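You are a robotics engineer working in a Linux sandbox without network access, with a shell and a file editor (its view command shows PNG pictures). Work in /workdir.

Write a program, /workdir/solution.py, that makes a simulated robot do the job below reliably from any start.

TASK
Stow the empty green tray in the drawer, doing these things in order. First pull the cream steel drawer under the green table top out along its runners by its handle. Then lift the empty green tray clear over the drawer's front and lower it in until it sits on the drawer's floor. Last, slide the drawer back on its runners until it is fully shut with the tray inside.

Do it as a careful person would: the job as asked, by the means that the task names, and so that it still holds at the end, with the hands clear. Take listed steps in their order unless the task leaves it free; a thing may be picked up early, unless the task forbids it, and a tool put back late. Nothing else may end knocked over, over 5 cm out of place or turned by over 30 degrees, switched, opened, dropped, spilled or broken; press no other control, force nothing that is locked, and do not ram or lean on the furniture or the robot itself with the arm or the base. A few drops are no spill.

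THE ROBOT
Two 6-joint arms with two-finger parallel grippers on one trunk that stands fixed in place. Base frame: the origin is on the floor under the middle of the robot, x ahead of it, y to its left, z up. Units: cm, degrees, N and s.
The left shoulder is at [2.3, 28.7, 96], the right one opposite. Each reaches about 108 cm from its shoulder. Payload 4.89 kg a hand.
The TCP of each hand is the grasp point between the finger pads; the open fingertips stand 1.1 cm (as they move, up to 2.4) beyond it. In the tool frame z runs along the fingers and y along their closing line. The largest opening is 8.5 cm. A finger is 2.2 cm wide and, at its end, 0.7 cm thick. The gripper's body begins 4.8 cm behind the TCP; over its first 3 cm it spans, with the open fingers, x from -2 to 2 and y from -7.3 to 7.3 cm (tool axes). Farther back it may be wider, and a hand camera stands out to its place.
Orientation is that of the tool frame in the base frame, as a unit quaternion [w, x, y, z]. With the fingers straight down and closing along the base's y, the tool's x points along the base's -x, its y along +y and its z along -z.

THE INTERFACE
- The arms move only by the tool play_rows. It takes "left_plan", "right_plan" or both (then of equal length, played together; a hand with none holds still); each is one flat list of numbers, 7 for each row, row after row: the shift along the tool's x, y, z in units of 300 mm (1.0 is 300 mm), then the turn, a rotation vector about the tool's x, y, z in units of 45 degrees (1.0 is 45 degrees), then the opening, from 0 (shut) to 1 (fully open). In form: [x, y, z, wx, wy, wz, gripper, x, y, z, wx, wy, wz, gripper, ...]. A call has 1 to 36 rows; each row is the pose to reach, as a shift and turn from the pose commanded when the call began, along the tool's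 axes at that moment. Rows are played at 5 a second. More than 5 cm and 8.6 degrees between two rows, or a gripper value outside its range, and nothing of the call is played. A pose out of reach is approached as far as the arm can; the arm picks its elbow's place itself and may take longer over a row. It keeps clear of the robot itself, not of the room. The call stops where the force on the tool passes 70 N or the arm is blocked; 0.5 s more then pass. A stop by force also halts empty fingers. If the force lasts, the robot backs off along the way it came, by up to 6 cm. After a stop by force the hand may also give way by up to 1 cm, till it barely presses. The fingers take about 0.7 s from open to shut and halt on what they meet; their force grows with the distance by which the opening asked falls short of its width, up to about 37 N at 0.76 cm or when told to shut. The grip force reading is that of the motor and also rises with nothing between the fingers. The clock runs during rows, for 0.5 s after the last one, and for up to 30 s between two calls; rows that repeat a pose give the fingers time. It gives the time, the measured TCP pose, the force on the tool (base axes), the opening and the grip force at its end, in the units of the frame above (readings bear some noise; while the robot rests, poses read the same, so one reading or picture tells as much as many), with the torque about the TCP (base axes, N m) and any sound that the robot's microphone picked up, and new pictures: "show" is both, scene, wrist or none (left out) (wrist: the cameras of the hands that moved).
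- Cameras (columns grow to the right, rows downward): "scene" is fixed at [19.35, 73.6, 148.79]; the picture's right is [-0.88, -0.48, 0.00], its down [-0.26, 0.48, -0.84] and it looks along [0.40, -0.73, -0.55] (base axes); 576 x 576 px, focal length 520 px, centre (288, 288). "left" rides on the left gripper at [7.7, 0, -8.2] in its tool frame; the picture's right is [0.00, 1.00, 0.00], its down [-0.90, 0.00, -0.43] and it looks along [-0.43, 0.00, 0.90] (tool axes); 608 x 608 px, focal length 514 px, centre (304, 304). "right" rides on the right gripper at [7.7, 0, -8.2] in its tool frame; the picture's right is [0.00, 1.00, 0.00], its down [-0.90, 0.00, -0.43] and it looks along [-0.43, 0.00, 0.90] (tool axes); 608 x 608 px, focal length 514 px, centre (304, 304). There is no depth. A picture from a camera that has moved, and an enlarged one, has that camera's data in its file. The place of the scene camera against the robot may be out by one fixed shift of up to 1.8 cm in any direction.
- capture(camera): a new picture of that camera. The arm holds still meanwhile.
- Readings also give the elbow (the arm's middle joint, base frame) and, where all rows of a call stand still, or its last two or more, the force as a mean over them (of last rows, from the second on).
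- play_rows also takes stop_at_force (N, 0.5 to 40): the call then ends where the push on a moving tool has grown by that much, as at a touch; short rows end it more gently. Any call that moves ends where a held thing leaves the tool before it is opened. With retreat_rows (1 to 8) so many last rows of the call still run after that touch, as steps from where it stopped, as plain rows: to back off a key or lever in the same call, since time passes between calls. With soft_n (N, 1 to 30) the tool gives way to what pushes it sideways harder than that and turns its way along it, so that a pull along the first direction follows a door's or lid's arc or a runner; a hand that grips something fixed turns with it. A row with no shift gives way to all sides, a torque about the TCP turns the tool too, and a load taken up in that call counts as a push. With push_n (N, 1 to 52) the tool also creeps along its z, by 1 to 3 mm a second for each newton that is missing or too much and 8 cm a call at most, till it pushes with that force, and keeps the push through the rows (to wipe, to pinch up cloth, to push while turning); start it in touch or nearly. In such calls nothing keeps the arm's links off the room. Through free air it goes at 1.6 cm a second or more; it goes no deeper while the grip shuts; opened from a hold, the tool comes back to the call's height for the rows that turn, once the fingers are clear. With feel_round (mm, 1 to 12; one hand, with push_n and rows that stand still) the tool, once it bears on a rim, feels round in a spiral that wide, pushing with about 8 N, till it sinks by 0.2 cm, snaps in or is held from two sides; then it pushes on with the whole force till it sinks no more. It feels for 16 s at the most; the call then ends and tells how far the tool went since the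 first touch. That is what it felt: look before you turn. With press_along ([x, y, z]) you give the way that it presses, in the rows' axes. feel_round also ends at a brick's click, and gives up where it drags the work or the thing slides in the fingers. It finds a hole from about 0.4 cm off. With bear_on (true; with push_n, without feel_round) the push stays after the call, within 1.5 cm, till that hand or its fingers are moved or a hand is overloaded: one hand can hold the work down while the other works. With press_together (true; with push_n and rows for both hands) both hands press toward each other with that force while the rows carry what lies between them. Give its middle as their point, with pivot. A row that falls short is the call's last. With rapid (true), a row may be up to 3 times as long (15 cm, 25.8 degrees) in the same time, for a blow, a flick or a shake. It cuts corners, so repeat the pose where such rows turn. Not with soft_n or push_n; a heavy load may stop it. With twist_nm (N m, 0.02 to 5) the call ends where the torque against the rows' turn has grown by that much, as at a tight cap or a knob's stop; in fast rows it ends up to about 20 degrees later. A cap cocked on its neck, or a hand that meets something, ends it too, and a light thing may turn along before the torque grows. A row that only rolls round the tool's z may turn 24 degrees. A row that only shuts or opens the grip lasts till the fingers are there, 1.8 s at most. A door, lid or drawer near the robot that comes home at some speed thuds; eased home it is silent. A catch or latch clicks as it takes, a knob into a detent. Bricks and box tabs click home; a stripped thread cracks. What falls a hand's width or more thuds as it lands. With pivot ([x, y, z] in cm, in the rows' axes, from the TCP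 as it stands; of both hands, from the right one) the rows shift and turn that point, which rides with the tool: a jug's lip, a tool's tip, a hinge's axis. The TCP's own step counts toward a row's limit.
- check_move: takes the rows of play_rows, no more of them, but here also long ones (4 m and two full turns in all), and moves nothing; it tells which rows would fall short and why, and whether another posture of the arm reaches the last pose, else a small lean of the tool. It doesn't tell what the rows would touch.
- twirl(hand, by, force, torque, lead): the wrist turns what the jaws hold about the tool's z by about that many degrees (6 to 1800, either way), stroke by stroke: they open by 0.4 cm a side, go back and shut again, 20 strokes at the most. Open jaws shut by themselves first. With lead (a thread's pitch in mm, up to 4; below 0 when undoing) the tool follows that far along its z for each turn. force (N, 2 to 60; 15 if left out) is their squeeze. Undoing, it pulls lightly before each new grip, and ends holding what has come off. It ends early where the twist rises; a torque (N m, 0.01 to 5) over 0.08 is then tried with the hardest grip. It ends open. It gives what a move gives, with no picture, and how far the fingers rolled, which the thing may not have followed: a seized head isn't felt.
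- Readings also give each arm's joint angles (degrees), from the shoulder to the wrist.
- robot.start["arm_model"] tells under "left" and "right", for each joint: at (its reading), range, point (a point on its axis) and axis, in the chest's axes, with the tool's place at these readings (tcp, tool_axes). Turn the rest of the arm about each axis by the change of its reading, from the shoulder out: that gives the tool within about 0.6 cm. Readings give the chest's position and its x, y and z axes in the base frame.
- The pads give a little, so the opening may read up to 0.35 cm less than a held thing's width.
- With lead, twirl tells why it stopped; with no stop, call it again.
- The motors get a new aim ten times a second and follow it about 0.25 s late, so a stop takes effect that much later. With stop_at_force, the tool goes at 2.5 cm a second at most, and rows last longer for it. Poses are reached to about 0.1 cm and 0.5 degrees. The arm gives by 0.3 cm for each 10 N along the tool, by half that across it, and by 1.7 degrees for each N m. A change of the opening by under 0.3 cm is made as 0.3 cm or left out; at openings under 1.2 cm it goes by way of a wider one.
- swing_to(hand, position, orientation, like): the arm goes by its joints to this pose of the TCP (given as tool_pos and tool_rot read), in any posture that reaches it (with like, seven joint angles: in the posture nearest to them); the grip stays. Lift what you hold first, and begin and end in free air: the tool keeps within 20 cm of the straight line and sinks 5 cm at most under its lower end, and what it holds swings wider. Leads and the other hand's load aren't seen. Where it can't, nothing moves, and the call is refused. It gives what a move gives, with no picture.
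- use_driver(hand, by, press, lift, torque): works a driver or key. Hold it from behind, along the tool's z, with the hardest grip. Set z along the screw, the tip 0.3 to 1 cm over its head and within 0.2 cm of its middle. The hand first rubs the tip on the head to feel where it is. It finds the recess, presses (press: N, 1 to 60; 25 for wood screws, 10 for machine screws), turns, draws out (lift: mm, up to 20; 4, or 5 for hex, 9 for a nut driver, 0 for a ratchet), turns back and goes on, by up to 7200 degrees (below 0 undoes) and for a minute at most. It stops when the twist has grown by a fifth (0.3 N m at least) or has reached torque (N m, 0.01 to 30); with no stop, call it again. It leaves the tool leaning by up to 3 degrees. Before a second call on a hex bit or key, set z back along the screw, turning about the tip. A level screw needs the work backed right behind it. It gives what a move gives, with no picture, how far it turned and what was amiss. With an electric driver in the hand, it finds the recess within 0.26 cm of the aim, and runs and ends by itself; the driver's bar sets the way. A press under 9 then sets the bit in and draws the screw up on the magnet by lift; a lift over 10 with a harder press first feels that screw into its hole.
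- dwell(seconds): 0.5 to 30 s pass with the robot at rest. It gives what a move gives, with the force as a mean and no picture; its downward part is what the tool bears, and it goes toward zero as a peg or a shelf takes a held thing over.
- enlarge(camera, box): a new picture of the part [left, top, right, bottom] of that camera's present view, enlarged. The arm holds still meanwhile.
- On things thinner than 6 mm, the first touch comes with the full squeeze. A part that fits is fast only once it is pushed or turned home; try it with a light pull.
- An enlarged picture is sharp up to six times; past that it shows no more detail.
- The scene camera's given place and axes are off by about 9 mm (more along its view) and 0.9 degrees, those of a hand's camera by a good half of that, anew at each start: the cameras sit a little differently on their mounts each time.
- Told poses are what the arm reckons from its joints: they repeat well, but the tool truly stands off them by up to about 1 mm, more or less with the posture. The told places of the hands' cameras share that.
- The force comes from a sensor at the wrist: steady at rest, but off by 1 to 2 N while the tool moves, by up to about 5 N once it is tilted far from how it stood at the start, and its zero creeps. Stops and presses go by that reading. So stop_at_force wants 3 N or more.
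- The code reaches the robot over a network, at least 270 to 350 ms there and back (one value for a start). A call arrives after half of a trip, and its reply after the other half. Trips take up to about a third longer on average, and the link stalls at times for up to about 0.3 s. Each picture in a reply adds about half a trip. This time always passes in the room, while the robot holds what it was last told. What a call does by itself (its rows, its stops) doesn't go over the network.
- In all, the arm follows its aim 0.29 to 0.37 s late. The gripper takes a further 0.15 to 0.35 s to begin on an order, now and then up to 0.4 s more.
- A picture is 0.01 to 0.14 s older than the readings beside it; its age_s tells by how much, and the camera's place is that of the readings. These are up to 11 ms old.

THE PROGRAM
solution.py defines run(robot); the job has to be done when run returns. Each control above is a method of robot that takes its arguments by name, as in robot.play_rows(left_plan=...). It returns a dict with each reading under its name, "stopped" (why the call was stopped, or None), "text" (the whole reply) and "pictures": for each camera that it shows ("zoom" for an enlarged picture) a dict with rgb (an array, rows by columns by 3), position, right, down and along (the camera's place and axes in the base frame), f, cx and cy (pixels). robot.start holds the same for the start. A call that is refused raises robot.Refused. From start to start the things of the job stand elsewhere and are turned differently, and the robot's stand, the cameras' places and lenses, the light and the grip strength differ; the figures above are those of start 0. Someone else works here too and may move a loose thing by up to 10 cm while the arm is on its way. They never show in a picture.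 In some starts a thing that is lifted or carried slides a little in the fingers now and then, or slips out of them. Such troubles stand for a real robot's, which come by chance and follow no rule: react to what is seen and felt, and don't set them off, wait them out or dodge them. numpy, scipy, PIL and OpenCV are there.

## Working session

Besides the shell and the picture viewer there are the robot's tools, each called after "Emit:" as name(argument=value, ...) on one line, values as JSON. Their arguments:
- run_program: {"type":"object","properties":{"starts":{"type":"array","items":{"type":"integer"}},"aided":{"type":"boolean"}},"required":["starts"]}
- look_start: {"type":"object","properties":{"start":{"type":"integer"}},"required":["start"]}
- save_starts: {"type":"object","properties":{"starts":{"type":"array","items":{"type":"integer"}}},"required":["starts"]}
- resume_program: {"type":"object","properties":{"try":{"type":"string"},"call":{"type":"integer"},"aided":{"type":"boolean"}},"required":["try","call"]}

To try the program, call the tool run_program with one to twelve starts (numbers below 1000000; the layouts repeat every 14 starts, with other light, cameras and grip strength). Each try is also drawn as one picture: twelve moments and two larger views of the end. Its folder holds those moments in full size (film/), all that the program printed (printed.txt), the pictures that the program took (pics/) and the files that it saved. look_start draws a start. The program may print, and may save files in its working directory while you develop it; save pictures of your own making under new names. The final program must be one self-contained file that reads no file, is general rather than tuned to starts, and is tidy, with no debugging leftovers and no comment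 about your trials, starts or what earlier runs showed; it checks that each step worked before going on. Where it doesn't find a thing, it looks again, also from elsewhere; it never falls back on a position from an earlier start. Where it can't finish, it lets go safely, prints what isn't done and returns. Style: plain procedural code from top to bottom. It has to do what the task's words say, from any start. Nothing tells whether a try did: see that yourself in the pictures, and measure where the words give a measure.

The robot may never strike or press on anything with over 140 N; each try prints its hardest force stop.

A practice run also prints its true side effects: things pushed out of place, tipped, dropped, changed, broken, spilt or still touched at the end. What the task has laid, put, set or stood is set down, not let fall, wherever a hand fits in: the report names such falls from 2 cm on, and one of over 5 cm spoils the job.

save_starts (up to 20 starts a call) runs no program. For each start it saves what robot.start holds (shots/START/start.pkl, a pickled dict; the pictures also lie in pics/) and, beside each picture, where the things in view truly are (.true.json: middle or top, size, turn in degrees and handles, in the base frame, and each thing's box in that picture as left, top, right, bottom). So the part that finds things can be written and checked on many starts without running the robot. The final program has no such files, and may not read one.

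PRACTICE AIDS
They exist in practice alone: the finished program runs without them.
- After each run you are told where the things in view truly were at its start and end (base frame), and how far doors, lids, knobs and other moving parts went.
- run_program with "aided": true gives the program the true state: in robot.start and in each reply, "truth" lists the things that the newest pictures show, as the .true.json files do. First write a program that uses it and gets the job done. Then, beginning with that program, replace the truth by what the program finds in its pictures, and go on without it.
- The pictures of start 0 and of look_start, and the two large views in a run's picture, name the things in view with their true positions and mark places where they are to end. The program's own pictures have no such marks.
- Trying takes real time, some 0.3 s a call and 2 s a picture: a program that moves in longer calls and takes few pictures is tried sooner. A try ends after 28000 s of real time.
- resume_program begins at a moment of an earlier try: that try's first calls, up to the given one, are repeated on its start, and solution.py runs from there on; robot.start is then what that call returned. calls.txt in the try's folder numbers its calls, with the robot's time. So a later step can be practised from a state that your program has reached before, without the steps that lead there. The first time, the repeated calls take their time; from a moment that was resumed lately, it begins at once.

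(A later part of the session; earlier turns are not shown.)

```bash
cd /workdir; wc -l dev/main.py; cat dev/main.py | sed -n 1,420p
```

```text
889 dev/main.py
"""Stow the empty green tray in the drawer under the green table.

The right hand works the drawer and the left hand carries the tray. Units: cm, degrees, N.
A pose is a pair (position, axes), the axes being the columns of a matrix in the base frame.
"""
import itertools

import cv2
import numpy as np
from scipy.optimize import least_squares
from scipy.spatial.transform import Rotation
from scipy.stats import siegelslopes

UP = np.array([0.0, 0.0, 1.0])
FINGERS_DOWN = np.diag([-1.0, 1.0, -1.0])

# The robot's build.
ARM_FOOT = {"left": np.array([6.0, 42.0, 96.0]), "right": np.array([6.0, -42.0, 96.0])}
LIMBS, WRIST_ASIDE, WRIST_AHEAD, HAND_LENGTH = 81.7, 13.3, 10.0, 24.2
SPARE_REACH, WRIST_RANGE, FULL_OPENING = 1.0, 168.0, 8.5
CAMERA_AT, CAMERA_PITCH = np.array([7.7, 0.0, -8.2]), 25.5
HAND_BALLS = [((0, 3.3, 0), 1.3), ((0, -3.3, 0), 1.3), ((0, 5.8, -7), 1.8), ((0, -5.8, -7), 1.8),
              ((8, 0, -9), 3.0), ((0, 0, -13), 4.5), ((0, 0, -19), 4.5), ((0, 0, -24), 6.0)]

# The tray's build.
TRAY, TRAY_WALL = np.array([20.0, 16.0, 4.5]), 1.85
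TRAY_CORNERS = np.array([np.array([x, y, z]) * size / 2 for x in (-1, 1) for y in (-1, 1)
                         for z, size in ((1, TRAY), (-1, TRAY - [0.8, 0.8, 0]))])

# The drawer's build, from the middle of its handle's bar: x inward, y to the left, z up.
BAR_LENGTH, BAR_WIDTH = 12.7, 1.2
FRONT_X, INSIDE_X, INSIDE_Y = 4.0, (7.5, 41.5), 18.5
FLOOR_Z, RIM_Z = -5.5, 6.5
TABLE_X, TABLE_Z = 4.5, 13.0

FLOOR_GREY = np.array([0.97, 1.0, 1.04])

# How the job is done.
PULL = 35.0            # nearly the whole length of the runners
BAR_IN_HAND = 0.8      # the bar lies this far beyond the TCP
CARRY_HEIGHT = 9.5     # the tray's foot over the table top, clear of the other trays
TURNING_SPOT = (21.0, 31.0, 0.0)  # from here the way to the drawer leads over no bare floor
TRAY_OPENING = 6.5
LEFT_REST = np.array([55.0, 32.0, 112.0]), FINGERS_DOWN

now = {}               # the newest readings
colour_cast = {}       # of each hand's camera


# ---------------------------------------------------------------- geometry

def unit(v):
    return v / np.linalg.norm(v)


def turn(axis, degrees):
    return Rotation.from_rotvec(unit(np.array(axis, float)) * degrees, degrees=True).as_matrix()


def turn_vector(axes):
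    return Rotation.from_matrix(axes).as_rotvec(degrees=True)


def turn_by(vector):
    return Rotation.from_rotvec(vector, degrees=True).as_matrix()


def wrap(degrees):
    return (degrees + 180) % 360 - 180


def slant(axes):
    """How far a thing is from level."""
    return np.degrees(np.arccos(np.clip(axes[2, 2], -1, 1)))


def compose(a, b):
    return a[0] + a[1] @ b[0], a[1] @ b[1]


def invert(a):
    return -a[1].T @ a[0], a[1].T


def locate(frame, points):
    """Points given in a frame, in the frame's parent."""
    return frame[0] + np.asarray(points) @ frame[1].T


def shifted(pose, by):
    return pose[0] + by, pose[1]


def at_height(pose, height):
    return shifted(pose, (height - pose[0][2]) * UP)


# ---------------------------------------------------------------- moving

def hand_pose(hand):
    w, x, y, z = now[hand + "_tool_rot"]
    return np.array(now[hand + "_tool_pos"], float), Rotation.from_quat([x, y, z, w]).as_matrix()


def arm_shape(hand, pose):
    """The arm's spare reach, last joint's roll, heading and forearm's end at a tool pose."""
    position, axes = pose
    side = 1 if hand == "left" else -1
    wrist = position - HAND_LENGTH * axes[:, 2]
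    x, y, _ = wrist - ARM_FOOT[hand]
    heading = np.arctan2(y, x) + side * np.arcsin(min(1.0, WRIST_ASIDE / np.hypot(x, y)))
    aside = np.array([-np.sin(heading), np.cos(heading), 0.0])
    ahead = unit(np.cross(axes[:, 2], aside))
    forearm_end = wrist - WRIST_AHEAD * ahead + side * WRIST_ASIDE * aside
    roll = np.degrees(np.arctan2(-axes[:, 1] @ ahead, -axes[:, 0] @ ahead))
    spare = LIMBS - np.linalg.norm(forearm_end - ARM_FOOT[hand])
    return spare, roll, np.degrees(heading), forearm_end


def in_reach(hand, pose):
    spare, roll, _, _ = arm_shape(hand, pose)
    return spare > SPARE_REACH and abs(roll) < WRIST_RANGE


def drawn_in(hand, pose):
    """The pose, drawn level toward the shoulder as far as it takes to be within the arm's length."""
    for _ in range(4):
        spare, _, _, forearm_end = arm_shape(hand, pose)
        if spare >= SPARE_REACH:
            break
        pose = shifted(pose, (SPARE_REACH - spare) * unit((ARM_FOOT[hand] - forearm_end) * [1, 1, 0]))
    return pose


def yaw_and_lean(hand, pose):
    """Split an orientation into a yaw, counted within the wrist's range, and a lean."""
    _, _, z, w = Rotation.from_matrix(FINGERS_DOWN @ pose[1]).as_quat()
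    _, roll, heading, _ = arm_shape(hand, pose)
    yaw = heading + roll + wrap(-2 * np.degrees(np.arctan2(z, w)) - heading - roll)
    return yaw, turn_vector((turn(UP, yaw) @ FINGERS_DOWN).T @ pose[1])


def line(hand, start, goal, step=3.5, pivot=np.zeros(3)):
    """Poses that take the point `pivot` of the tool from one pose to another, as straight as reach allows."""
    (yaw0, lean0), (yaw1, lean1) = yaw_and_lean(hand, start), yaw_and_lean(hand, goal)
    point0, point1 = start[0] + start[1] @ pivot, goal[0] + goal[1] @ pivot
    angle = abs(yaw1 - yaw0) + np.linalg.norm(lean1 - lean0)
    fewest = int(max(np.linalg.norm(point1 - point0) / step, angle / 6.5)) + 1
    for count in range(fewest, 3 * fewest + 1):
        poses = []
        for s in np.arange(1, count + 1) / count:
            axes = turn(UP, yaw0 + s * (yaw1 - yaw0)) @ FINGERS_DOWN @ turn_by(lean0 + s * (lean1 - lean0))
            poses.append(drawn_in(hand, (point0 + s * (point1 - point0) - axes @ pivot, axes)))
        if all(np.linalg.norm(a[0] - b[0]) < 4.8 for a, b in zip([start] + poses, poses)):
            break
    return poses


def play(robot, hand, poses, opening, **options):
    """Play poses in one call. False if the call was stopped."""
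    origin = invert(hand_pose(hand))
    plan = []
    for pose in poses:
        shift, axes = compose(origin, pose)
        plan += [*(shift / 30), *(turn_vector(axes) / 45), opening / FULL_OPENING]
    now.update(robot.play_rows(**{hand + "_plan": [float(v) for v in plan]}, **options))
    return not now["stopped"]


def move(robot, hand, goal, opening=FULL_OPENING, step=3.5, pivot=np.zeros(3), **options):
    """Go straight to a pose. False if the hand was stopped or fell short."""
    for _ in range(6):
        poses = line(hand, hand_pose(hand), goal, step, pivot)
        if not play(robot, hand, poses[:26], opening, **options):
            return False
        if len(poses) <= 26:
            break
    return np.linalg.norm(hand_pose(hand)[0] - poses[-1][0]) < 1.5


def travel(robot, hand, goal, opening=FULL_OPENING, step=3.5):
    """A move of an empty hand through free air, which has to arrive."""
    if not move(robot, hand, goal, opening, step):
        raise RuntimeError(f"the {hand} hand did not get to {np.round(goal[0])}")


def set_fingers(robot, hand, opening, **options):
    play(robot, hand, [hand_pose(hand)] * 7, opening, **options)
    return now[hand + "_grip_width"]


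def view_pose(target, distance, tilt, yaw=0.0, below=0.0):
    """The tool pose whose camera has the target `below` degrees under the picture's middle."""
    axes = turn(UP, yaw) @ turn([0, 1, 0], -tilt) @ FINGERS_DOWN
    sight = turn(UP, yaw) @ turn([0, 1, 0], -(tilt + CAMERA_PITCH + below)) @ -UP
    return target - distance * sight - axes @ CAMERA_AT, axes


# ---------------------------------------------------------------- pictures

def learn_colour_cast(hand, pic):
    """Judge a camera's cast from the grey floor, which fills most of its first picture."""
    _, saturation, brightness = colours(pic)
    grey = pic["rgb"][(saturation < 0.22) & (brightness > 0.25)] + 1.0
    colour_cast[hand] = np.median(grey / grey[:, 1:2], axis=0) / FLOOR_GREY if len(grey) > 5000 else 1.0


def look(robot, hand):
    pic = robot.capture(camera=hand)["pictures"][hand]
    return dict(pic, rgb=pic["rgb"] / colour_cast[hand])


def project(pic, points):
    d = points - pic["position"]
    depth = np.maximum(d @ pic["along"], 1.0)
    return np.stack([pic["cx"] + pic["f"] * (d @ pic["right"]) / depth,
                     pic["cy"] + pic["f"] * (d @ pic["down"]) / depth], axis=-1)


def ray(pic, u, v):
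    return pic["along"] + ((u - pic["cx"]) * pic["right"] + (v - pic["cy"]) * pic["down"]) / pic["f"]


def meeting_point(pics, points):
    """Where the lines of sight through these points meet, and by how much they miss it."""
    sights = [unit(point - pic["position"]) for point, pic in zip(points, pics)]
    normals = [np.eye(3) - np.outer(sight, sight) for sight in sights]
    middle = np.linalg.lstsq(sum(normals), sum(n @ p for n, p in zip(normals, points)), rcond=None)[0]
    return middle, max(np.linalg.norm(n @ (p - middle)) for n, p in zip(normals, points))


def sample(pic, image, grid):
    """The image's values at a grid of points in space; NaN outside the picture."""
    uv = (project(pic, grid) - 0.5).astype(np.float32)
    return cv2.remap(image.astype(np.float32), uv[..., 0], uv[..., 1], cv2.INTER_LINEAR,
                     borderValue=float("nan"))


def colours(pic):
    """Hue (degrees), saturation and brightness (0 to 1)."""
    rgb = cv2.GaussianBlur(pic["rgb"].astype(np.float32) / 255, (0, 0), 1.3)
    return cv2.split(cv2.cvtColor(rgb, cv2.COLOR_RGB2HSV))


def greens(pic):
    """Green pixels, including those that glare has paled."""
    hue, saturation, brightness = colours(pic)
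    coloured = ((saturation > 0.47) & (brightness > 0.06)) | ((saturation > 0.25) & (brightness > 0.33))
    return coloured & (hue > 105) & (hue < 175)


def tray_greens(pic):
    """The tray's green is yellower than the table's."""
    hue, saturation, _ = colours(pic)
    return greens(pic) & (hue < 138 + 6 * saturation)


def fingers(pic):
    """The dark grey of the robot's own fingers, with a margin."""
    _, saturation, brightness = colours(pic)
    dark = tidy((saturation < 0.4) & (brightness < 0.22), cv2.MORPH_OPEN, 5, 5)
    return tidy(dark, cv2.MORPH_DILATE, 21, 21) > 0


def yellowness(pic):
    """About 0.2 higher on cream paint than on steel or the grey floor, in any light."""
    rgb = cv2.GaussianBlur(pic["rgb"].astype(np.float32), (0, 0), 1.0) + 4
    return np.log((rgb[..., 0] + rgb[..., 1]) / (2 * rgb[..., 2]))


def tidy(mask, operation, rows, columns):
    return cv2.morphologyEx(mask.astype(np.uint8), operation, np.ones((rows, columns), np.uint8))


# ---------------------------------------------------------------- finding the drawer

def edge_plane(pic):
    """The normal of the plane through the camera and the table's near edge, or None."""
    green = tidy(greens(pic), cv2.MORPH_OPEN, 9, 25)
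    u = np.flatnonzero(green.any(axis=0) & (green[3] == 0))[::4]
    if len(u) < 30:
        return None
    v = green[:, u].argmax(axis=0)
    slope, offset = siegelslopes(v, u)
    on_edge = abs(v - slope * u - offset) < 3
    if on_edge.sum() < 30:
        return None
    slope, offset = np.polyfit(u[on_edge], v[on_edge], 1)
    return unit(np.cross(ray(pic, 0, offset), ray(pic, 600, 600 * slope + offset)))


def drawer_guess(far, near):
    """A rough pose of the handle from two pictures of the table's edge, or None."""
    planes = [edge_plane(far), edge_plane(near)]
    if planes[0] is None or planes[1] is None:
        return None
    along = unit(sum(np.cross(n, UP) * np.sign(np.cross(n, UP)[1]) for n in planes))
    edge = np.linalg.solve(planes + [along], [planes[0] @ far["position"], planes[1] @ near["position"],
                                              along @ far["position"]])
    aside, height = np.meshgrid(np.arange(-60, 60, 0.25), np.arange(-4, -34, -0.25))
    grid = edge + aside[..., None] * along + height[..., None] * UP
    yellow = yellowness(far)
    yellow = sample(far, yellow - np.median(yellow[:150]), grid)
    cream = (yellow > 0.12) & (yellow < 0.4) & (sample(far, colours(far)[2], grid) > 0.25)
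    cream = tidy(tidy(cream, cv2.MORPH_CLOSE, 5, 9), cv2.MORPH_OPEN, 17, 101)
    count, _, stats, middles = cv2.connectedComponentsWithStats(cream)
    if count < 2:
        return None
    column, row = middles[1 + stats[1:, cv2.CC_STAT_AREA].argmax()].astype(int)
    inward = np.cross(along, UP)
    return grid[row, column] - TABLE_X * inward, np.column_stack([inward, along, UP])


def sight_bar(pic, handle):
    """A point on the line of sight to the middle of the steel bar near `handle`, or None."""
    cell = 0.05
    along = handle[1][:, 1]
    across = unit(np.cross(along, handle[0] - pic["position"]))
    a, b = np.meshgrid(np.arange(-320, 321) * cell, np.arange(-110, 111) * cell)
    grid = handle[0] + a[..., None] * along + b[..., None] * across
    yellow = sample(pic, yellowness(pic), grid)
    grey = np.clip(np.nan_to_num(np.nanpercentile(yellow, 75) - yellow), 0, 0.2)
    length, width = int(BAR_LENGTH / cell) | 1, int(BAR_WIDTH / cell) | 1
    bar, wider, longer, shorter = (cv2.boxFilter(grey, -1, size, normalize=False) for size in (
        (length, width), (length, width + 20), (length + 30, width), (length - 30, width)))
    flanks = bar / (length * width) - (wider - bar) / (length * 20)
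    ends = (2 * bar - shorter - longer) / (30 * width)
    inner = np.s_[width:-width, length // 2 + 15:-length // 2 - 15]
    score = (flanks + ends / 2)[inner]
    best = np.unravel_index(score.argmax(), score.shape)
    if flanks[inner][best] < 0.06 or ends[inner][best] < 0.04:
        return None
    return grid[inner][best]


def locate_bar(pics, handle):
    """The handle's pose where the lines of sight of several pictures meet, or None."""
    for _ in range(2):
        points = [sight_bar(pic, handle) for pic in pics]
        if any(point is None for point in points):
            return None
        middle, miss = meeting_point(pics, points)
        handle = middle, handle[1]
    return handle if miss < 1.0 else None


def front_views(handle):
    yaw = turn_vector(handle[1])[2]
    return view_pose(handle[0], 28, 20, yaw), view_pose(handle[0], 25, 45, yaw, below=8)


def find_handle(robot):
    """Find the shut drawer's handle: roughly from above, then closely from the front."""
    for x, y in ((48, -22), (44, -42), (44, -5), (38, -30)):
        pics = []
        for position in ((x, y, 112.0), (x + 18, y, 102.0)):
            travel(robot, "right", (np.array(position), FINGERS_DOWN))
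            pics.append(look(robot, "right"))
        guess = drawer_guess(*pics)
        if guess is None:
            continue
        views = front_views(guess)
        above = shifted(views[0], (pics[1]["position"][2] - 8 - views[0][0][2]) * UP)
        travel(robot, "right", above)
        pics = []
        for view in views:
            move(robot, "right", view)
            pics.append(look(robot, "right"))
        handle = locate_bar(pics, guess)
        if handle is not None:
            return handle
        travel(robot, "right", above)
    raise RuntimeError("the drawer's handle was not found")


# ---------------------------------------------------------------- working the drawer

def handle_grip(handle, out):
    """The tool's pose on the bar with the drawer `out` cm open.

    The hand leans back from the table's edge while the drawer is in, and rolls upright round
    the bar as it comes out; that and a lean to the left keep the wrist off the robot's body.
    """
    tilt = np.interp(out, (3, 23), (45, 26))
    axes = turn([0, 1, 0], -tilt) @ turn([1, 0, 0], -45) @ turn(UP, 90) @ FINGERS_DOWN
    return compose(handle, (np.array([-out, 0, 0]) - BAR_IN_HAND * axes[:, 2], axes))


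def beside_handle(handle, out, back):
    grip = handle_grip(handle, out)
    return shifted(grip, -back * grip[1][:, 2])


def bar_in_hand():
    position, axes = hand_pose("right")
    return position + BAR_IN_HAND * axes[:, 2]


def drawn_out(handle):
    return float((handle[0] - bar_in_hand()) @ handle[1][:, 0])


def holds_bar():
    return abs(now["right_grip_width"] - BAR_WIDTH) < 0.4


def handle_opening(out):
    return np.interp(out, (3, 23), (4.3, 2.8))


def take_handle(robot, handle, out):
    """Slip the fingers over the bar and shut them, giving way so that they centre on it."""
    opening = handle_opening(out)
    if out > 10:
        travel(robot, "right", shifted(beside_handle(handle, out, 4), 20 * UP + 5 * handle[1][:, 0]), opening)
        travel(robot, "right", shifted(beside_handle(handle, out, 4), 4 * UP), opening)
        travel(robot, "right", beside_handle(handle, out, 4), opening, step=1.5)
    else:
        travel(robot, "right", beside_handle(handle, out, 10), opening)
        travel(robot, "right", beside_handle(handle, out, 5), opening, step=1.5)
```

```bash
cd /workdir; sed -n 420,889p dev/main.py
```

```text
        travel(robot, "right", beside_handle(handle, out, 5), opening, step=1.5)
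    if move(robot, "right", handle_grip(handle, out), opening, step=0.4, stop_at_force=8):
        set_fingers(robot, "right", 0, soft_n=4)
        if holds_bar():
            return True
    leave_handle(robot, handle)
    return False


def leave_handle(robot, handle):
    """Open the fingers a little, draw them off the bar and rise in front of the table."""
    out = drawn_out(handle)
    opening = handle_opening(out)
    set_fingers(robot, "right", opening)
    pose = hand_pose("right")
    pose = shifted(pose, -(4 if out > 10 else 10) * pose[1][:, 2])
    move(robot, "right", pose, opening, step=0.8)
    move(robot, "right", shifted(pose, 20 * UP + (5 if out > 20 else -3) * handle[1][:, 0]), opening)


def slide(robot, handle, to, force, step=1.2):
    """Slide the held drawer along its runners. False if something stopped it."""
    start = drawn_out(handle)
    outs = np.linspace(start, to, min(36, int(abs(to - start) / step) + 1) + 1)
    held = bar_in_hand() + start * handle[1][:, 0], handle[1]
    return play(robot, "right", [handle_grip(held, out) for out in outs[1:]], 0,
                stop_at_force=force, soft_n=8)


def slide_to(robot, handle, to):
    """Slide the held drawer, with a second try where it sticks. Gives how far out it then is."""
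    for _ in range(2):
        if holds_bar() and abs(drawn_out(handle) - to) > 2:
            slide(robot, handle, to, 40)
    return drawn_out(handle)


def open_drawer(robot):
    """Pull the drawer out by its handle. Gives the handle's shut pose and how far it is out."""
    for _ in range(3):
        handle = find_handle(robot)
        if take_handle(robot, handle, 0.0):
            break
    else:
        raise RuntimeError("the handle could not be gripped")
    handle = bar_in_hand(), handle[1]
    out = slide_to(robot, handle, PULL)
    if not holds_bar() or out < PULL - 7:
        raise RuntimeError(f"the drawer came out by {out:.0f} cm only")
    inward = unit((handle[0] - bar_in_hand()) * [1, 1, 0])
    handle = handle[0], np.column_stack([inward, np.cross(UP, inward), UP])
    leave_handle(robot, handle)
    return handle, out


def see_drawer_out(robot, handle, out):
    """Watch the open drawer from its right. Gives how far out the rim of its front is seen."""
    middle = locate(handle, (24.0 - out, 0, TABLE_Z))
    travel(robot, "right", view_pose(middle, 62, 22, turn_vector(handle[1])[2] + 90, below=-3))
    pic = look(robot, "right")
    outs, aside = np.meshgrid(np.arange(15, 42, 0.1), np.arange(-14, 15, 2.0))
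    rim = locate(handle, np.dstack([FRONT_X - outs, aside, np.full_like(outs, RIM_Z)]))
    cream = np.clip(np.nan_to_num(np.median(sample(pic, yellowness(pic), rim), axis=0)), 0, 0.12) - 0.06
    return outs[0, np.cumsum(cream).argmax()]


def shut_drawer(robot, handle, out):
    """Slide the drawer in, and ease it home till it bears against its stop where it began."""
    for offset in (0.0, 1.2, -1.2, 0.0):
        if not take_handle(robot, handle, out + offset):
            continue
        out = slide_to(robot, handle, 1.0)
        for force in (12, 20, 30):
            if out > 3.5 or not holds_bar():
                break
            bears = not slide(robot, handle, -1.0, force, step=0.07)
            out = drawn_out(handle)
            if bears and holds_bar() and out < 0.3:
                leave_handle(robot, handle)
                return
        leave_handle(robot, handle)
    raise RuntimeError(f"the drawer is still {out:.1f} cm open")


# ---------------------------------------------------------------- finding the tray

def tray_outline(pic):
    """Points of the tray's outer outline in a picture, without its hidden parts, or None."""
    mask = tidy(tidy(tidy(tray_greens(pic), cv2.MORPH_OPEN, 3, 3), cv2.MORPH_CLOSE, 5, 5), cv2.MORPH_OPEN, 7, 7)
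    pieces, _ = cv2.findContours(mask, cv2.RETR_EXTERNAL, cv2.CHAIN_APPROX_NONE)
    largest = max((cv2.contourArea(piece) for piece in pieces), default=0)
    if largest < 1500:
        return None
    points = np.vstack([piece[:, 0] for piece in pieces if cv2.contourArea(piece) > 0.15 * largest])
    hidden = fingers(pic)
    hidden[:4] = hidden[-4:] = hidden[:, :4] = hidden[:, -4:] = True
    points = points[~hidden[points[:, 1], points[:, 0]] & (beyond_hull(points, points) > -3)] + 0.5
    return points[::len(points) // 150 + 1] if len(points) > 80 else None


def beyond_hull(corners, points):
    """How far each point lies outside the convex hull of the corners (pixels)."""
    hull = corners[cv2.convexHull(corners.astype(np.float32), returnPoints=False)[:, 0]]
    sides = np.roll(hull, -1, axis=0) - hull
    normals = np.column_stack([sides[:, 1], -sides[:, 0]]) / np.linalg.norm(sides, axis=1)[:, None]
    return (points @ normals.T - (hull * normals).sum(axis=1)).max(axis=1)


def fit_tray(views, guess, leeway):
    """Fit the tray's box to outlines; `leeway` is how far the guess may be off in position (3)
    and turn (3). Gives the pose and how much of the outlines it explains (0 to 1)."""
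    def pose_at(x):
        return guess[0] + x[:3] * leeway[:3], turn_by(x[3:] * leeway[3:]) @ guess[1]

    def misfit(x):
        corners = locate(pose_at(x), TRAY_CORNERS)
        return np.concatenate([beyond_hull(project(pic, corners), points) for pic, points in views])

    x = np.zeros(6)
    for scale in (None, 8.0, 3.0):
        weight = 1 / np.sqrt(1 + (misfit(x) / scale) ** 2) if scale else 1.0
        x = least_squares(lambda x: np.r_[weight * misfit(x), 5 * x], x, max_nfev=20).x
    return pose_at(x), float(np.mean(np.exp(-(misfit(x) / 6) ** 2)))


def tray_from_views(views):
    """The tray's pose from two outlines, and how well it fits: level if that explains them."""
    pics = [pic for pic, _ in views]
    middle, _ = meeting_point(pics, [pic["position"] + ray(pic, *(points.min(axis=0) + points.max(axis=0)) / 2)
                                     for pic, points in views])
    yaws = [turn(UP, yaw) for yaw in range(0, 180, 30)]
    leans = [np.eye(3)] + [turn(axis, angle) for axis in np.eye(3)[:2] for angle in (30, -30, 70, -70)]
    level = max((fit_tray(views, (middle, yaw), np.array([10, 10, 10, 0, 0, 90])) for yaw in yaws),
                key=lambda fit: fit[1])
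    guesses = [level[0]] + [(middle, yaw @ lean) for yaw in yaws for lean in leans if level[1] < 0.85]
    free = max((fit_tray(views, guess, np.array([10, 10, 10, 60, 60, 60])) for guess in guesses),
               key=lambda fit: fit[1])
    tray, share = free if 12 < slant(free[0][1]) < 168 and free[1] > level[1] + 0.03 else level
    return right_way_round(pics, tray), share


def right_way_round(pics, tray):
    """Turn a fitted box so that its z points out of the open side, where the inner walls show dark."""
    pic = max(pics, key=lambda pic: abs(unit(pic["position"] - tray[0]) @ tray[1][:, 2]))
    facing = np.sign((pic["position"] - tray[0]) @ tray[1][:, 2])
    x, y = np.meshgrid(*(np.linspace(-half, half, 60) for half in TRAY[:2] / 2 - TRAY_WALL - 0.2))
    face = sample(pic, pic["rgb"][..., 1], locate(tray, np.dstack([x, y, np.full_like(x, facing * TRAY[2] / 2)])))
    dark, usual = np.nanpercentile(face, (5, 50))
    return tray if (dark < 0.82 * usual) == (facing > 0) else (tray[0], tray[1] @ turn([1, 0, 0], 180))


def support_height(handle, middle):
    """The height of what a tray with this middle would stand on: the table or the drawer's floor."""
    x, _, z = locate(invert(handle), middle)
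    return handle[0][2] + (TABLE_Z if x > TABLE_X and z > RIM_Z else FLOOR_Z)


def stands_flat(tray, handle):
    return slant(tray[1]) < 6 and abs(tray[0][2] - TRAY[2] / 2 - support_height(handle, tray[0])) < 2.5


def stands_in_drawer(tray, handle, out):
    x, y, z = locate(invert(handle), tray[0])
    return stands_flat(tray, handle) and z < 0 and abs(y) < INSIDE_Y and INSIDE_X[0] < x + out < INSIDE_X[1]


def look_down(robot, handle, spot, roll):
    """A picture of a spot from above, leaning by `roll` to one side, with the tray's outline in it."""
    yaw = np.degrees(np.arctan2(*(spot - ARM_FOOT["left"])[1::-1])) + 10
    sideways = turn(turn(UP, yaw)[:, 0], roll)
    for tilt in range(0, 45, 5):
        view = compose((spot, sideways), view_pose(np.zeros(3), 42, tilt, yaw, below=-5))
        view = at_height(view, max(view[0][2], handle[0][2] + TABLE_Z + 15))
        if in_reach("left", view):
            break
    move(robot, "left", view)
    pic = look(robot, "left")
    return pic, tray_outline(pic)


def find_tray(robot, handle, out, near):
    """Look for the tray near a point, then over the table and the drawer. Gives its pose and a picture."""
    spots = locate(handle, [(22, 42, TABLE_Z), (22 - out, 0, 0), (18, 10, TABLE_Z), (24, 68, TABLE_Z),
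                            (-8, 30, 0), (22, 42, TABLE_Z)])
    for spot in spots if near is None else [near, *spots]:
        for _ in range(3):
            views = [look_down(robot, handle, spot, -12)]
            pic, points = views[0]
            if points is None:
                break
            sight = ray(pic, *(points.min(axis=0) + points.max(axis=0)) / 2)
            seen = pic["position"] + sight * (spot[2] - pic["position"][2]) / min(sight[2], -0.3)
            centred, spot = np.linalg.norm(seen - spot) < 7, seen
            if not centred:
                continue
            views.append(look_down(robot, handle, spot, 12))
            if views[1][1] is None:
                break
            tray, share = tray_from_views(views)
            if tray[0][2] < handle[0][2] + FLOOR_Z - 10:
                raise RuntimeError("the tray lies on the floor, out of reach")
            if share > 0.6 and stands_flat(tray, handle):
                return at_height(tray, support_height(handle, tray[0]) + TRAY[2] / 2), pic
            if share > 0.6:
                return tray, pic
    raise RuntimeError("the tray was not found")


# ---------------------------------------------------------------- planning the tray's way

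def wall_grips():
    """Grips on the tray's walls, best first, as (awkwardness, reach, grip).

    Both are tool poses in the tray's frame: `reach` before the fingers shut and `grip` after.
    They differ where the hand leans outward to reach a far tray, which then tips into line.
    """
    grips = []
    for wall, side, pitch, share, lean in itertools.product(
            range(4), (1, -1), (-45, -37, -30, -20, -10, 0, 10, 20), (0, 0.5, -0.5, 1, -1), (0, 10, 20)):
        outward = turn(UP, 90 * wall)[:, 0]
        along = side * np.cross(UP, outward)
        aside = share * (TRAY[1 - wall % 2] / 2 - TRAY_WALL - 1.9 - abs(pitch) / 30)
        axes = np.column_stack([along, np.cross(-UP, along), -UP]) @ turn([0, 1, 0], -pitch)
        position = (TRAY[wall % 2] - TRAY_WALL) / 2 * outward + aside * along + (3.5 - TRAY[2] / 2) * UP
        grips.append((abs(pitch) / 10 + abs(aside) + (wall % 2 == 0) + lean / 2,
                      (position, turn(side * along, lean) @ axes), (position, axes)))
    return sorted(grips, key=lambda grip: grip[0])


def hand_is_clear(pose, handle, out):
    """Whether the left hand and wrist keep off the table and the open drawer's walls and floor."""
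    balls = [(locate(pose, middle), radius) for middle, radius in HAND_BALLS]
    for middle, radius in balls + [(arm_shape("left", pose)[3], 7.0)]:
        x, y, z = locate(invert(handle), middle)
        inside = min(x + out - INSIDE_X[0], INSIDE_Y - abs(y))
        to_wall = np.hypot(max(0, inside, -inside - 3.5), max(0, z - RIM_Z))
        to_table = np.hypot(max(0, TABLE_X - x), max(0, z - TABLE_Z))
        if min(to_wall, to_table, z - FLOOR_Z) < radius + 0.7:
            return False
    return True


def crowding(pic, others, pose, handle):
    """The share of the table under the low parts of the left hand that other things take up."""
    ring = np.array([turn(UP, angle)[:, 0] for angle in range(0, 360, 30)])
    points = np.array([locate(pose, middle) + (radius + 1.5) * ring for middle, radius in HAND_BALLS[:5]])
    points[..., 2] = handle[0][2] + TABLE_Z
    on_table = locate(invert(handle), points)[..., 0] > TABLE_X + 3
    return np.mean(on_table & (sample(pic, others, points) > 0.5))


def carry_height(handle):
    return handle[0][2] + TABLE_Z + CARRY_HEIGHT + TRAY[2] / 2


def way_to(tray, place, handle, out):
    """The tray's poses from lifted to over its place: it is squared up while still over the table."""
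    if stands_in_drawer(tray, handle, out):
        return [at_height(pose, place[0][2] + 3.5) for pose in (tray, place)]
    on_table = locate(invert(handle), tray[0])[0] > TABLE_X + 3
    squared = [(locate(handle, TURNING_SPOT), place[1])] if on_table else []
    return [at_height(pose, carry_height(handle)) for pose in (tray, *squared, place)]


def way_cost(way, grip, handle):
    """A way costs by its length in rows, and much more where the arm's reach bends it over the floor."""
    middle = invert(grip)[0]
    poses = [pose for a, b in zip(way, way[1:])
             for pose in line("left", drawn_in("left", compose(a, grip)), compose(b, grip), 4.5, middle)]
    x, y, _ = locate(invert(handle), [locate(pose, middle) for pose in poses]).T
    return len(poses) / 14 + np.sum(np.clip(np.minimum(TABLE_X + 6 - x, y - INSIDE_Y + 3), 0, 3)) / 2


def plan_place(tray, grip, handle, out):
    """The handiest square place in the drawer for a tray held by this grip, as (cost, pose)."""
    middle = np.array([(INSIDE_X[0] - out + TABLE_X) / 2, 0, FLOOR_Z + TRAY[2] / 2])
    best = np.inf, None
    for quarter in range(4):
        axes = turn(UP, 90 * quarter)
        away_from_wrist = -unit(axes @ locate(grip, (0, 0, -HAND_LENGTH)) * [1, 1, 0])
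        for aside in (2.0, 5.0):
            place = compose(handle, (middle + away_from_wrist * [2.0, aside, 0], axes))
            way, lowered = way_to(tray, place, handle, out), compose(place, grip)
            if (in_reach("left", compose(way[-1], grip)) and in_reach("left", lowered)
                    and hand_is_clear(lowered, handle, out)):
                best = min(best, (way_cost(way, grip, handle), place), key=lambda option: option[0])
                break
    return best


def plan_tray(tray, pic, handle, out, missed):
    """Choose a grip, unlike those that missed, and a place in the drawer that it can reach."""
    if slant(tray[1]) > 120:
        raise RuntimeError("the tray lies upside down")
    others = tidy(~greens(pic) & ~fingers(pic), cv2.MORPH_OPEN, 15, 15)
    best = np.inf, None
    for cost, reach, grip in wall_grips():
        if cost >= best[0]:
            break
        pick = compose(tray, reach)
        if not (in_reach("left", pick) and hand_is_clear(pick, handle, out)):
            continue
        place_cost, place = plan_place(tray, grip, handle, out)
        cost += place_cost + 40 * crowding(pic, others, pick, handle)
        cost += sum(5 for miss in missed if np.linalg.norm(miss[0] - tray[0]) < 1.5
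                    and np.linalg.norm(miss[1] - pick[0]) < 6)
        if cost < best[0]:
            best = cost, reach, grip, place
    if best[1] is None:
        raise RuntimeError("the tray lies where the hand cannot take it")
    return best[1:]


# ---------------------------------------------------------------- moving the tray

def holds_tray():
    return abs(now["left_grip_width"] - TRAY_WALL) < 0.9


def tray_still_there(robot, tray):
    """Look closely. Gives the tray's refined pose, or None if it isn't where it was."""
    pic = look(robot, "left")
    points = tray_outline(pic)
    if points is None:
        return None
    seen, share = fit_tray([(pic, points)], tray, np.array([2, 2, 0.2, 0, 0, 5]))
    turned = turn_vector(seen[1] @ tray[1].T)[2]
    return seen if share > 0.6 and np.linalg.norm(seen[0] - tray[0]) < 2.5 and abs(turned) < 6 else None


def leave_tray(robot, handle, opening):
    """Open the fingers, draw them off the wall and rise to the carrying height."""
    if now["left_grip_width"] < opening - 0.5:
        set_fingers(robot, "left", opening)
    pose = hand_pose("left")
    pose = shifted(pose, 5 * unit(UP - pose[1][:, 2]))
    move(robot, "left", pose, opening, step=1.0)
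    if pose[0][2] < carry_height(handle):
        move(robot, "left", at_height(pose, carry_height(handle)), opening)


def take_tray(robot, tray, reach, handle):
    """Grip the tray by a wall, looking again on the way down. True if the fingers hold it."""
    backward = tray[1] @ unit(UP - reach[1][:, 2])
    hover = shifted(compose(tray, reach), 10 * backward)
    above = at_height(hover, max(hover[0][2], carry_height(handle) + 1))
    if not (move(robot, "left", above, TRAY_OPENING) and move(robot, "left", hover, TRAY_OPENING)):
        return False
    tray = tray_still_there(robot, tray)
    if tray is None:
        return False
    pick = compose(tray, reach)
    move(robot, "left", shifted(pick, 6 * backward), TRAY_OPENING, step=1.5)
    move(robot, "left", pick, TRAY_OPENING, step=0.4, stop_at_force=5)
    if np.linalg.norm(hand_pose("left")[0] - pick[0]) > 1.5 or tray_still_there(robot, tray) is None:
        return False
    set_fingers(robot, "left", 0)
    return holds_tray()


def held_tray(grip):
    return compose(hand_pose("left"), invert(grip))


def carry(robot, grip, goal, step, **options):
    """Bring the held tray to a pose. False if the hand was stopped or has lost it."""
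    return move(robot, "left", compose(goal, grip), 0, step, invert(grip)[0], **options) and holds_tray()


def seen_grip(robot, grip):
    """Look at the carried tray with the right hand's camera. Gives the new grip if it has shifted."""
    pic = look(robot, "right")
    points = tray_outline(pic)
    if points is None:
        return None
    seen, share = fit_tray([(pic, points)], held_tray(grip), np.array([3, 3, 3, 15, 15, 15]))
    shift, axes = compose(invert(held_tray(grip)), seen)
    has_shifted = np.linalg.norm(shift[:2]) > 3 or np.linalg.norm(turn_vector(axes)) > 10
    return compose(invert(seen), hand_pose("left")) if share > 0.75 and has_shifted else None


def set_down(robot, grip, place):
    """Lower the tray till its support bears it. False if it meets something higher up, or is lost."""
    if held_tray(grip)[0][2] > place[0][2] + 6 and not carry(robot, grip, shifted(place, 5.5 * UP), 2.5):
        return False
    carry(robot, grip, shifted(place, -2.5 * UP), 0.3, stop_at_force=12)
    return holds_tray() and -2.0 < held_tray(grip)[0][2] - place[0][2] < 4.2


def bring_tray(robot, grip, place, handle, out):
    """Lift the held tray, carry it over its place and set it down there. True if it was set down."""
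    lifted, *way = way_to(held_tray(grip), place, handle, out)
    if not (carry(robot, grip, lifted, 1.5) and all(carry(robot, grip, pose, 4.5) for pose in way)):
        return False
    seen = seen_grip(robot, grip)
    other = None if seen is None else plan_place(held_tray(seen), seen, handle, out)[1]
    if other is not None:
        grip, place = seen, other
        if not carry(robot, grip, at_height(place, lifted[0][2]), 2.5):
            return False
    return set_down(robot, grip, place)


def stow_tray(robot, handle, out):
    """Take the tray up, again if need be, until it has been set down and is seen in the drawer."""
    near, set_in, missed = None, False, []
    for _ in range(12):
        tray, pic = find_tray(robot, handle, out, near)
        if set_in and stands_in_drawer(tray, handle, out):
            return
        reach, grip, place = plan_tray(tray, pic, handle, out, missed)
        near, set_in = tray[0], False
        if not take_tray(robot, tray, reach, handle):
            missed.append((tray[0], compose(tray, grip)[0]))
            leave_tray(robot, handle, TRAY_OPENING)
            continue
        set_in = bring_tray(robot, grip, place, handle, out)
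        if holds_tray() and not set_in:
            missed.append((tray[0], compose(tray, grip)[0]))
            put_back(robot, grip, tray, handle)
        near = held_tray(grip)[0]
        near[2] = support_height(handle, near) + TRAY[2] / 2
        leave_tray(robot, handle, 4.5)
    raise RuntimeError("the tray could not be set in the drawer")


def put_back(robot, grip, tray, handle):
    """Return a tray whose way was blocked to where it was taken from."""
    if np.linalg.norm((held_tray(grip)[0] - tray[0])[:2]) > 5:
        carry(robot, grip, at_height(held_tray(grip), carry_height(handle)), 1.5)
        carry(robot, grip, at_height(tray, carry_height(handle)), 2.5)
    if not set_down(robot, grip, tray) and holds_tray():
        raise RuntimeError("the tray's way is blocked")


# ---------------------------------------------------------------- the job

def let_go(robot):
    """Set down or release whatever the hands still hold, and draw them back."""
    if holds_tray():
        move(robot, "left", shifted(hand_pose("left"), -35 * UP), 0, step=0.5, stop_at_force=8)
    for hand, holds, opening in (("left", holds_tray(), 4.5), ("right", holds_bar(), 3.0)):
        if holds:
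            set_fingers(robot, hand, opening)
            pose = hand_pose(hand)
            move(robot, hand, shifted(pose, -6 * pose[1][:, 2]), opening, step=0.8)


def run(robot):
    now.update(robot.start)
    for hand in ("left", "right"):
        learn_colour_cast(hand, robot.start["pictures"][hand])
    to_do = ["open the drawer", "set the tray in it", "shut the drawer"]
    try:
        travel(robot, "left", LEFT_REST)
        handle, out = open_drawer(robot)
        seen_out = see_drawer_out(robot, handle, out)
        if abs(seen_out - out) > 4:
            raise RuntimeError("the drawer is not seen to be open")
        to_do.pop(0)

        stow_tray(robot, handle, out)
        to_do.pop(0)

        travel(robot, "left", LEFT_REST)
        shut_drawer(robot, handle, out + see_drawer_out(robot, handle, out) - seen_out)
        print("Done: the tray is in the drawer and the drawer is shut.")
    except (RuntimeError, robot.Refused) as trouble:
        print(f"Not done: {', '.join(to_do)} ({trouble}).")
        let_go(robot)
```

```bash
cd /workdir; cat dev/wrap.py; cat dev/sm.py; cat dev/lg.py; cat dev/show.py; ls; ls dev
```

```text
# ======== development wrapper ========
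import pickle as _pk, sys as _sys, functools as _ft, traceback as _tb
_LOG=open('log.txt','w')
def _l(*a): print(*a,file=_LOG,flush=True)
def _f(x):
    if isinstance(x,tuple) and len(x)==2 and getattr(x[1],'shape',None)==(3,3):
        return f"<{np.round(x[0],2)} {np.round(turn_vector(x[1]),1)}>"
    if isinstance(x,dict): return 'pic'
    if isinstance(x,(tuple,list)): return '('+', '.join(_f(y) for y in x)+')'
    if isinstance(x,np.ndarray): return str(np.round(x,2)) if x.size<10 else f'arr{x.shape}'
    if isinstance(x,float): return f'{x:.2f}'
    return str(x)
class _Proxy:
    def __init__(s,r): s.r=r; s.start=r.start; s.Refused=r.Refused; s.n=0; s.tr=None
    def __getattr__(s,name):
        def call(**kw):
            s.n+=1
            who='/'.join(f.name for f in _tb.extract_stack()[:-1] if f.name not in('play','move','run','_run','w','travel','look','<module>'))[-60:]
            r=getattr(s.r,name)(**kw)
            t=''
            for x in r.get('truth') or []:
                if x['name']=='nozzle tray': t+=f" TRAY {x['centre']} y{x['yaw']} t{x['tilt']}"
                if 'now' in x: t+=f" DR {x['now']}"
            if name=='capture':
                p=dict(r['pictures'][kw['camera']]); _pk.dump({'pic':p,'truth':r.get('truth'),'now':{k:v for k,v in now.items() if k not in('pictures','truth')},'cast':dict(colour_cast)},open(f'c{s.n:03d}.pkl','wb'))
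                _l(s.n,'CAP',kw['camera'],who.split('/')[-1],t)
            elif name=='play_rows':
                h='left' if 'left_plan' in kw else 'right'
                snd=[l for l in r['text'].split('\n') if 'sound' in l or 'heard' in l]
                _l(s.n,f"{r['time']:.0f}s",h[0],'/'.join(who.split('/')[-2:]),len(kw[h+'_plan'])//7,r[h+'_tool_pos'],'F',r[h+'_ft_force'],'T',r[h+'_ft_torque'],'w',r[h+'_grip_width'],r[h+'_gripper_force'],('STOP '+r['stopped'][:110]) if r['stopped'] else '',*snd,t if t!=s.tr else '')
            else: _l(s.n,name,r['text'][:200].replace('\n',' '))
            s.tr=t
            return r
        return call
def _trace(name):
    f=globals()[name]
    def w(*a,**k):
        r=f(*a,**k); _l('   ->',name,_f(r)); return r
    globals()[name]=w
for _n in ('drawer_guess','locate_bar','open_drawer','tray_from_views','plan_tray','tray_still_there','seen_grip','set_down','take_handle','take_tray','see_drawer_out','bottom_up'):
    if _n in globals(): _trace(_n)
_run=run
def run(robot):
    _run(_Proxy(robot))
import sys,re,glob,numpy as np
# one-line digest per run: sm.py 009
for r in sorted(glob.glob(f'/workdir/runs/{sys.argv[1]}_*'),key=lambda r:int(r.split('start')[1])):
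    L=open(r+'/log.txt').read().split('\n'); ev=[]; T=''; mx=0
    for l in L:
        m=re.search(r'TRAY (\[.*?\] y\S+ t\S+)',l)
        if m: T=m.group(1)
        m=re.search(r' F (\[.*?\])',l)
        if m: mx=max(mx,np.linalg.norm(eval(m.group(1))))
        n=l.split(' ')[0]
        if 'held thing left' in l: ev.append(f'{n}:SLIP {T}')
        elif 'STOP' in l and 'as much as was asked' not in l: ev.append(f'{n}:'+l[l.index('STOP'):][:90])
        elif 'STOP' in l and 'set_down' not in l and 'shut_drawer/slide' not in l: ev.append(f'{n}:touch '+l.split(' ')[3])
        if 'DROP' in l: ev.append(l)
        if 'tray_still_there None' in l: ev.append('moved?')
        if re.search('(take_tray|set_down|take_handle) False',l): ev.append(l.split()[1]+'-')
        if 'see_drawer_out' in l and '->' in l: ev.append('out '+l.split()[-1])
        if 'open_drawer (' in l: ev.append('felt '+l.split()[-1][:-1])
        if 'tray_from_views' in l and '->' in l:
            sh=float(l.split()[-1][:-1])
            if sh<0.9: ev.append(f'share {sh}')
        if 'sound' in l or 'heard' in l: ev.append(n+':snd')
    print(r.split('start')[1],f'Fmax {mx:.0f}','; '.join(ev),'|',open(r+'/printed.txt').read().strip()[-110:].replace('Done: the tray is in the drawer and the drawer is shut.','ok'))
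import sys,re
# compact log: lg.py run from to
f=open(f'/workdir/runs/{sys.argv[1]}/log.txt').read().split('\n'); a,b=int(sys.argv[2]),int(sys.argv[3]); n=0
for l in f:
    m=re.match(r'(\d+) ',l)
    if m: n=int(m.group(1))
    if a<=n<=b:
        l=re.sub(r' T \[[^\]]*\]','',l) if len(sys.argv)<5 else l
        l=re.sub(r'STOP stopped in (row \d+) \(\w+ hand\): (.{0,50}).*?(  DR|$)',r'STOP \1 \2 \3',l)
        l=re.sub(r'DR [\d.]+ TRAY','TRAY',l) if ' l ' in l[:14] or 'CAP left' in l else l
        l=re.sub(r'\w+/(\w+) (\d+) \[',r'\1 \2 [',l)
        print(re.sub(' +',' ',l))
import pickle,sys,numpy as np,cv2,main
from main import *
from PIL import Image
def truth_pose(c):
    for t in c.get('truth') or []:
        if t['name']=='nozzle tray': return np.array(t['centre']),turn(UP,t['yaw'])
def bal(c,hand): return dict(c['pic'],rgb=c['pic']['rgb']/c['cast'][hand])
def draw(c,hand,poses=()):
    im=np.ascontiguousarray(c['pic']['rgb']).copy(); pic=bal(c,hand)
    pts=tray_outline(pic)
    if pts is not None:
        for p in pts: cv2.circle(im,tuple(int(v) for v in p),2,(255,0,255),-1)
    for P,col in poses:
        uv=project(pic,P[0]+TRAY_CORNERS@P[1].T)
        cv2.polylines(im,[cv2.convexHull(uv.astype(np.int32))],True,col,1)
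    return im
def sheet(ims,name,cols=3,size=450):
    ims=[cv2.resize(i,(size,size),interpolation=cv2.INTER_AREA) for i in ims]
    while len(ims)%cols: ims.append(ims[0]*0)
    Image.fromarray(np.vstack([np.hstack(ims[i:i+cols]) for i in range(0,len(ims),cols)])).save(name)
if __name__=='__main__':
    ims=[]
    for a in sys.argv[1:]:
        r,n,h=a.split(':'); c=pickle.load(open(f'/workdir/runs/{r}/c{int(n):03d}.pkl','rb'))
        T=truth_pose(c)
        ims.append(draw(c,{'l':'left','r':'right'}[h],[(T,(255,255,0))] if T else []))
    sheet(ims,'/tmp/sheet.png')
dev
pics
runs
shots
solution.py
start0
base.py
build.sh
drop.py
e1.py
e2.py
e3.py
e4.py
kin.py
lg.py
main.py
main_v1.py
plan0.py
see0.py
see1.py
show.py
sm.py
t1.py
t2.py
t3.py
t4.py
t5.py
t6.py
t7.py
t8.py
t_mc.py
t_off.py
wrap.py
```

```bash
cd /workdir; python dev/sm.py 011; grep -n "tray_still_there\|take_tray" runs/011_start110/log.txt | head -40
```

```text
100 Fmax 11 felt 34.71; out 33.90; share 0.89; out 33.90 | ok
101 Fmax 14 felt 34.61; out 34.00; moved?; take_tray-; out 34.00 | ok
102 Fmax 13 felt 34.79; out 34.40; 29:touch stow_tray/take_tray; take_tray-; out 34.50 | ok
103 Fmax 15 felt 34.64; out 33.80; 36:SLIP [61.5, -15.5, 63.9] y103.0 t1; 36:snd; set_down-; out 33.80 | ok
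104 Fmax 13 felt 34.48; out 34.20; out 34.20 | ok
105 Fmax 15 felt 34.64; out 34.20; out 34.20 | ok
106 Fmax 10 felt 34.71; out 33.80; out 33.90 | ok
107 Fmax 16 felt 34.69; out 34.00; share 0.85; out 34.00 | ok
108 Fmax 11 felt 34.55; out 34.80; out 34.80 | ok
109 Fmax 9 felt 34.75; out 34.20; out 34.20 | ok
110 Fmax 12 felt 34.71; out 34.30; moved?; take_tray-; moved?; take_tray-; out 34.30 | ok
111 Fmax 15 felt 34.54; out 33.70; out 33.70 | ok
32:25 68s l stow_tray/take_tray 20 [91.76, 22.1, 93.51] F [0.1, -0.5, -0.1] T [0.06, 0.03, 0.02] w 6.53 0.1  
33:26 69s l stow_tray/take_tray 1 [91.86, 22.11, 93.52] F [0.1, -0.2, -0.2] T [0.03, 0.02, 0.0] w 6.53 0.0  
34:27 CAP left tray_still_there  DR 34.7 TRAY [98.3, 19.4, 82.2] y-116.0 t0
35:   -> tray_still_there <[97.95 19.32 82.26] [ 0.   0.  63.4]>
36:28 72s l stow_tray/take_tray 3 [91.6, 22.46, 89.49] F [0.2, 0.1, -0.4] T [0.0, 0.03, 0.02] w 6.53 0.0   DR 34.7 TRAY [102.4, 15.3, 82.3] y-115.0 t0
37:29 75s l stow_tray/take_tray 15 [91.62, 22.48, 83.53] F [-0.2, -0.4, -0.1] T [0.05, -0.01, 0.01] w 6.53 0.0   DR 34.7 TRAY [104.6, 13.1, 82.2] y-115.0 t0
38:30 CAP left tray_still_there  DR 34.7 TRAY [104.6, 13.1, 82.2] y-115.0 t0
39:   -> tray_still_there None
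40:   -> take_tray False
51:39 94s l stow_tray/take_tray 15 [96.27, 14.51, 93.4] F [0.5, -0.7, 0.0] T [0.08, 0.07, 0.08] w 6.53 0.1  
52:40 95s l stow_tray/take_tray 1 [96.19, 14.45, 93.33] F [0.4, -0.7, 0.2] T [0.08, 0.08, 0.08] w 6.53 0.0  
53:41 CAP left tray_still_there  DR 34.7 TRAY [104.6, 13.1, 82.2] y-115.0 t0
54:   -> tray_still_there <[104.57  12.88  82.32] [ 0.   0.  64.1]>
55:42 97s l stow_tray/take_tray 3 [97.33, 15.22, 89.41] F [0.7, -1.0, 0.4] T [0.11, 0.11, 0.1] w 6.53 0.1  
56:43 101s l stow_tray/take_tray 15 [98.24, 15.98, 83.53] F [0.3, -0.9, 0.4] T [0.08, 0.06, 0.09] w 6.53 0.1  
57:44 CAP left tray_still_there  DR 34.7 TRAY [104.6, 13.1, 82.2] y-115.0 t0
58:   -> tray_still_there None
59:   -> take_tray False
68:51 117s l stow_tray/take_tray 19 [93.9, 10.57, 93.47] F [-0.5, -0.1, 0.3] T [0.01, -0.06, 0.02] w 6.53 0.0  
69:52 118s l stow_tray/take_tray 1 [93.82, 10.55, 93.47] F [-0.4, -0.1, -0.1] T [0.01, -0.03, 0.03] w 6.53 0.0  
70:53 CAP left tray_still_there  DR 34.7 TRAY [104.6, 13.1, 82.2] y-115.0 t0
71:   -> tray_still_there <[104.19  13.09  82.26] [ 0.   0.  63.5]>
72:54 121s l stow_tray/take_tray 3 [94.58, 10.88, 89.53] F [-0.7, -0.5, 0.1] T [0.06, -0.08, 0.03] w 6.53 0.0  
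73:55 125s l stow_tray/take_tray 16 [95.06, 10.69, 83.54] F [-0.7, -0.5, 0.3] T [0.07, -0.08, 0.03] w 6.53 0.1  
74:56 CAP left tray_still_there  DR 34.7 TRAY [104.6, 13.1, 82.2] y-115.0 t0
75:   -> tray_still_there <[104.18  13.09  82.26] [ 0.   0.  63.6]>
76:57 129s l take_tray/set_fingers 7 [95.04, 10.72, 83.42] F [-1.1, -0.2, -0.1] T [0.25, -0.02, 0.11] w 1.66 38.7   DR 34.7 TRAY [104.3, 13.1, 83.4] y-116.0 t10
77:   -> take_tray True
```

```bash
cd /workdir/dev; python show.py 011_start110:41:l 011_start110:44:l 011_start110:56:l
```

```text
(no output)
```

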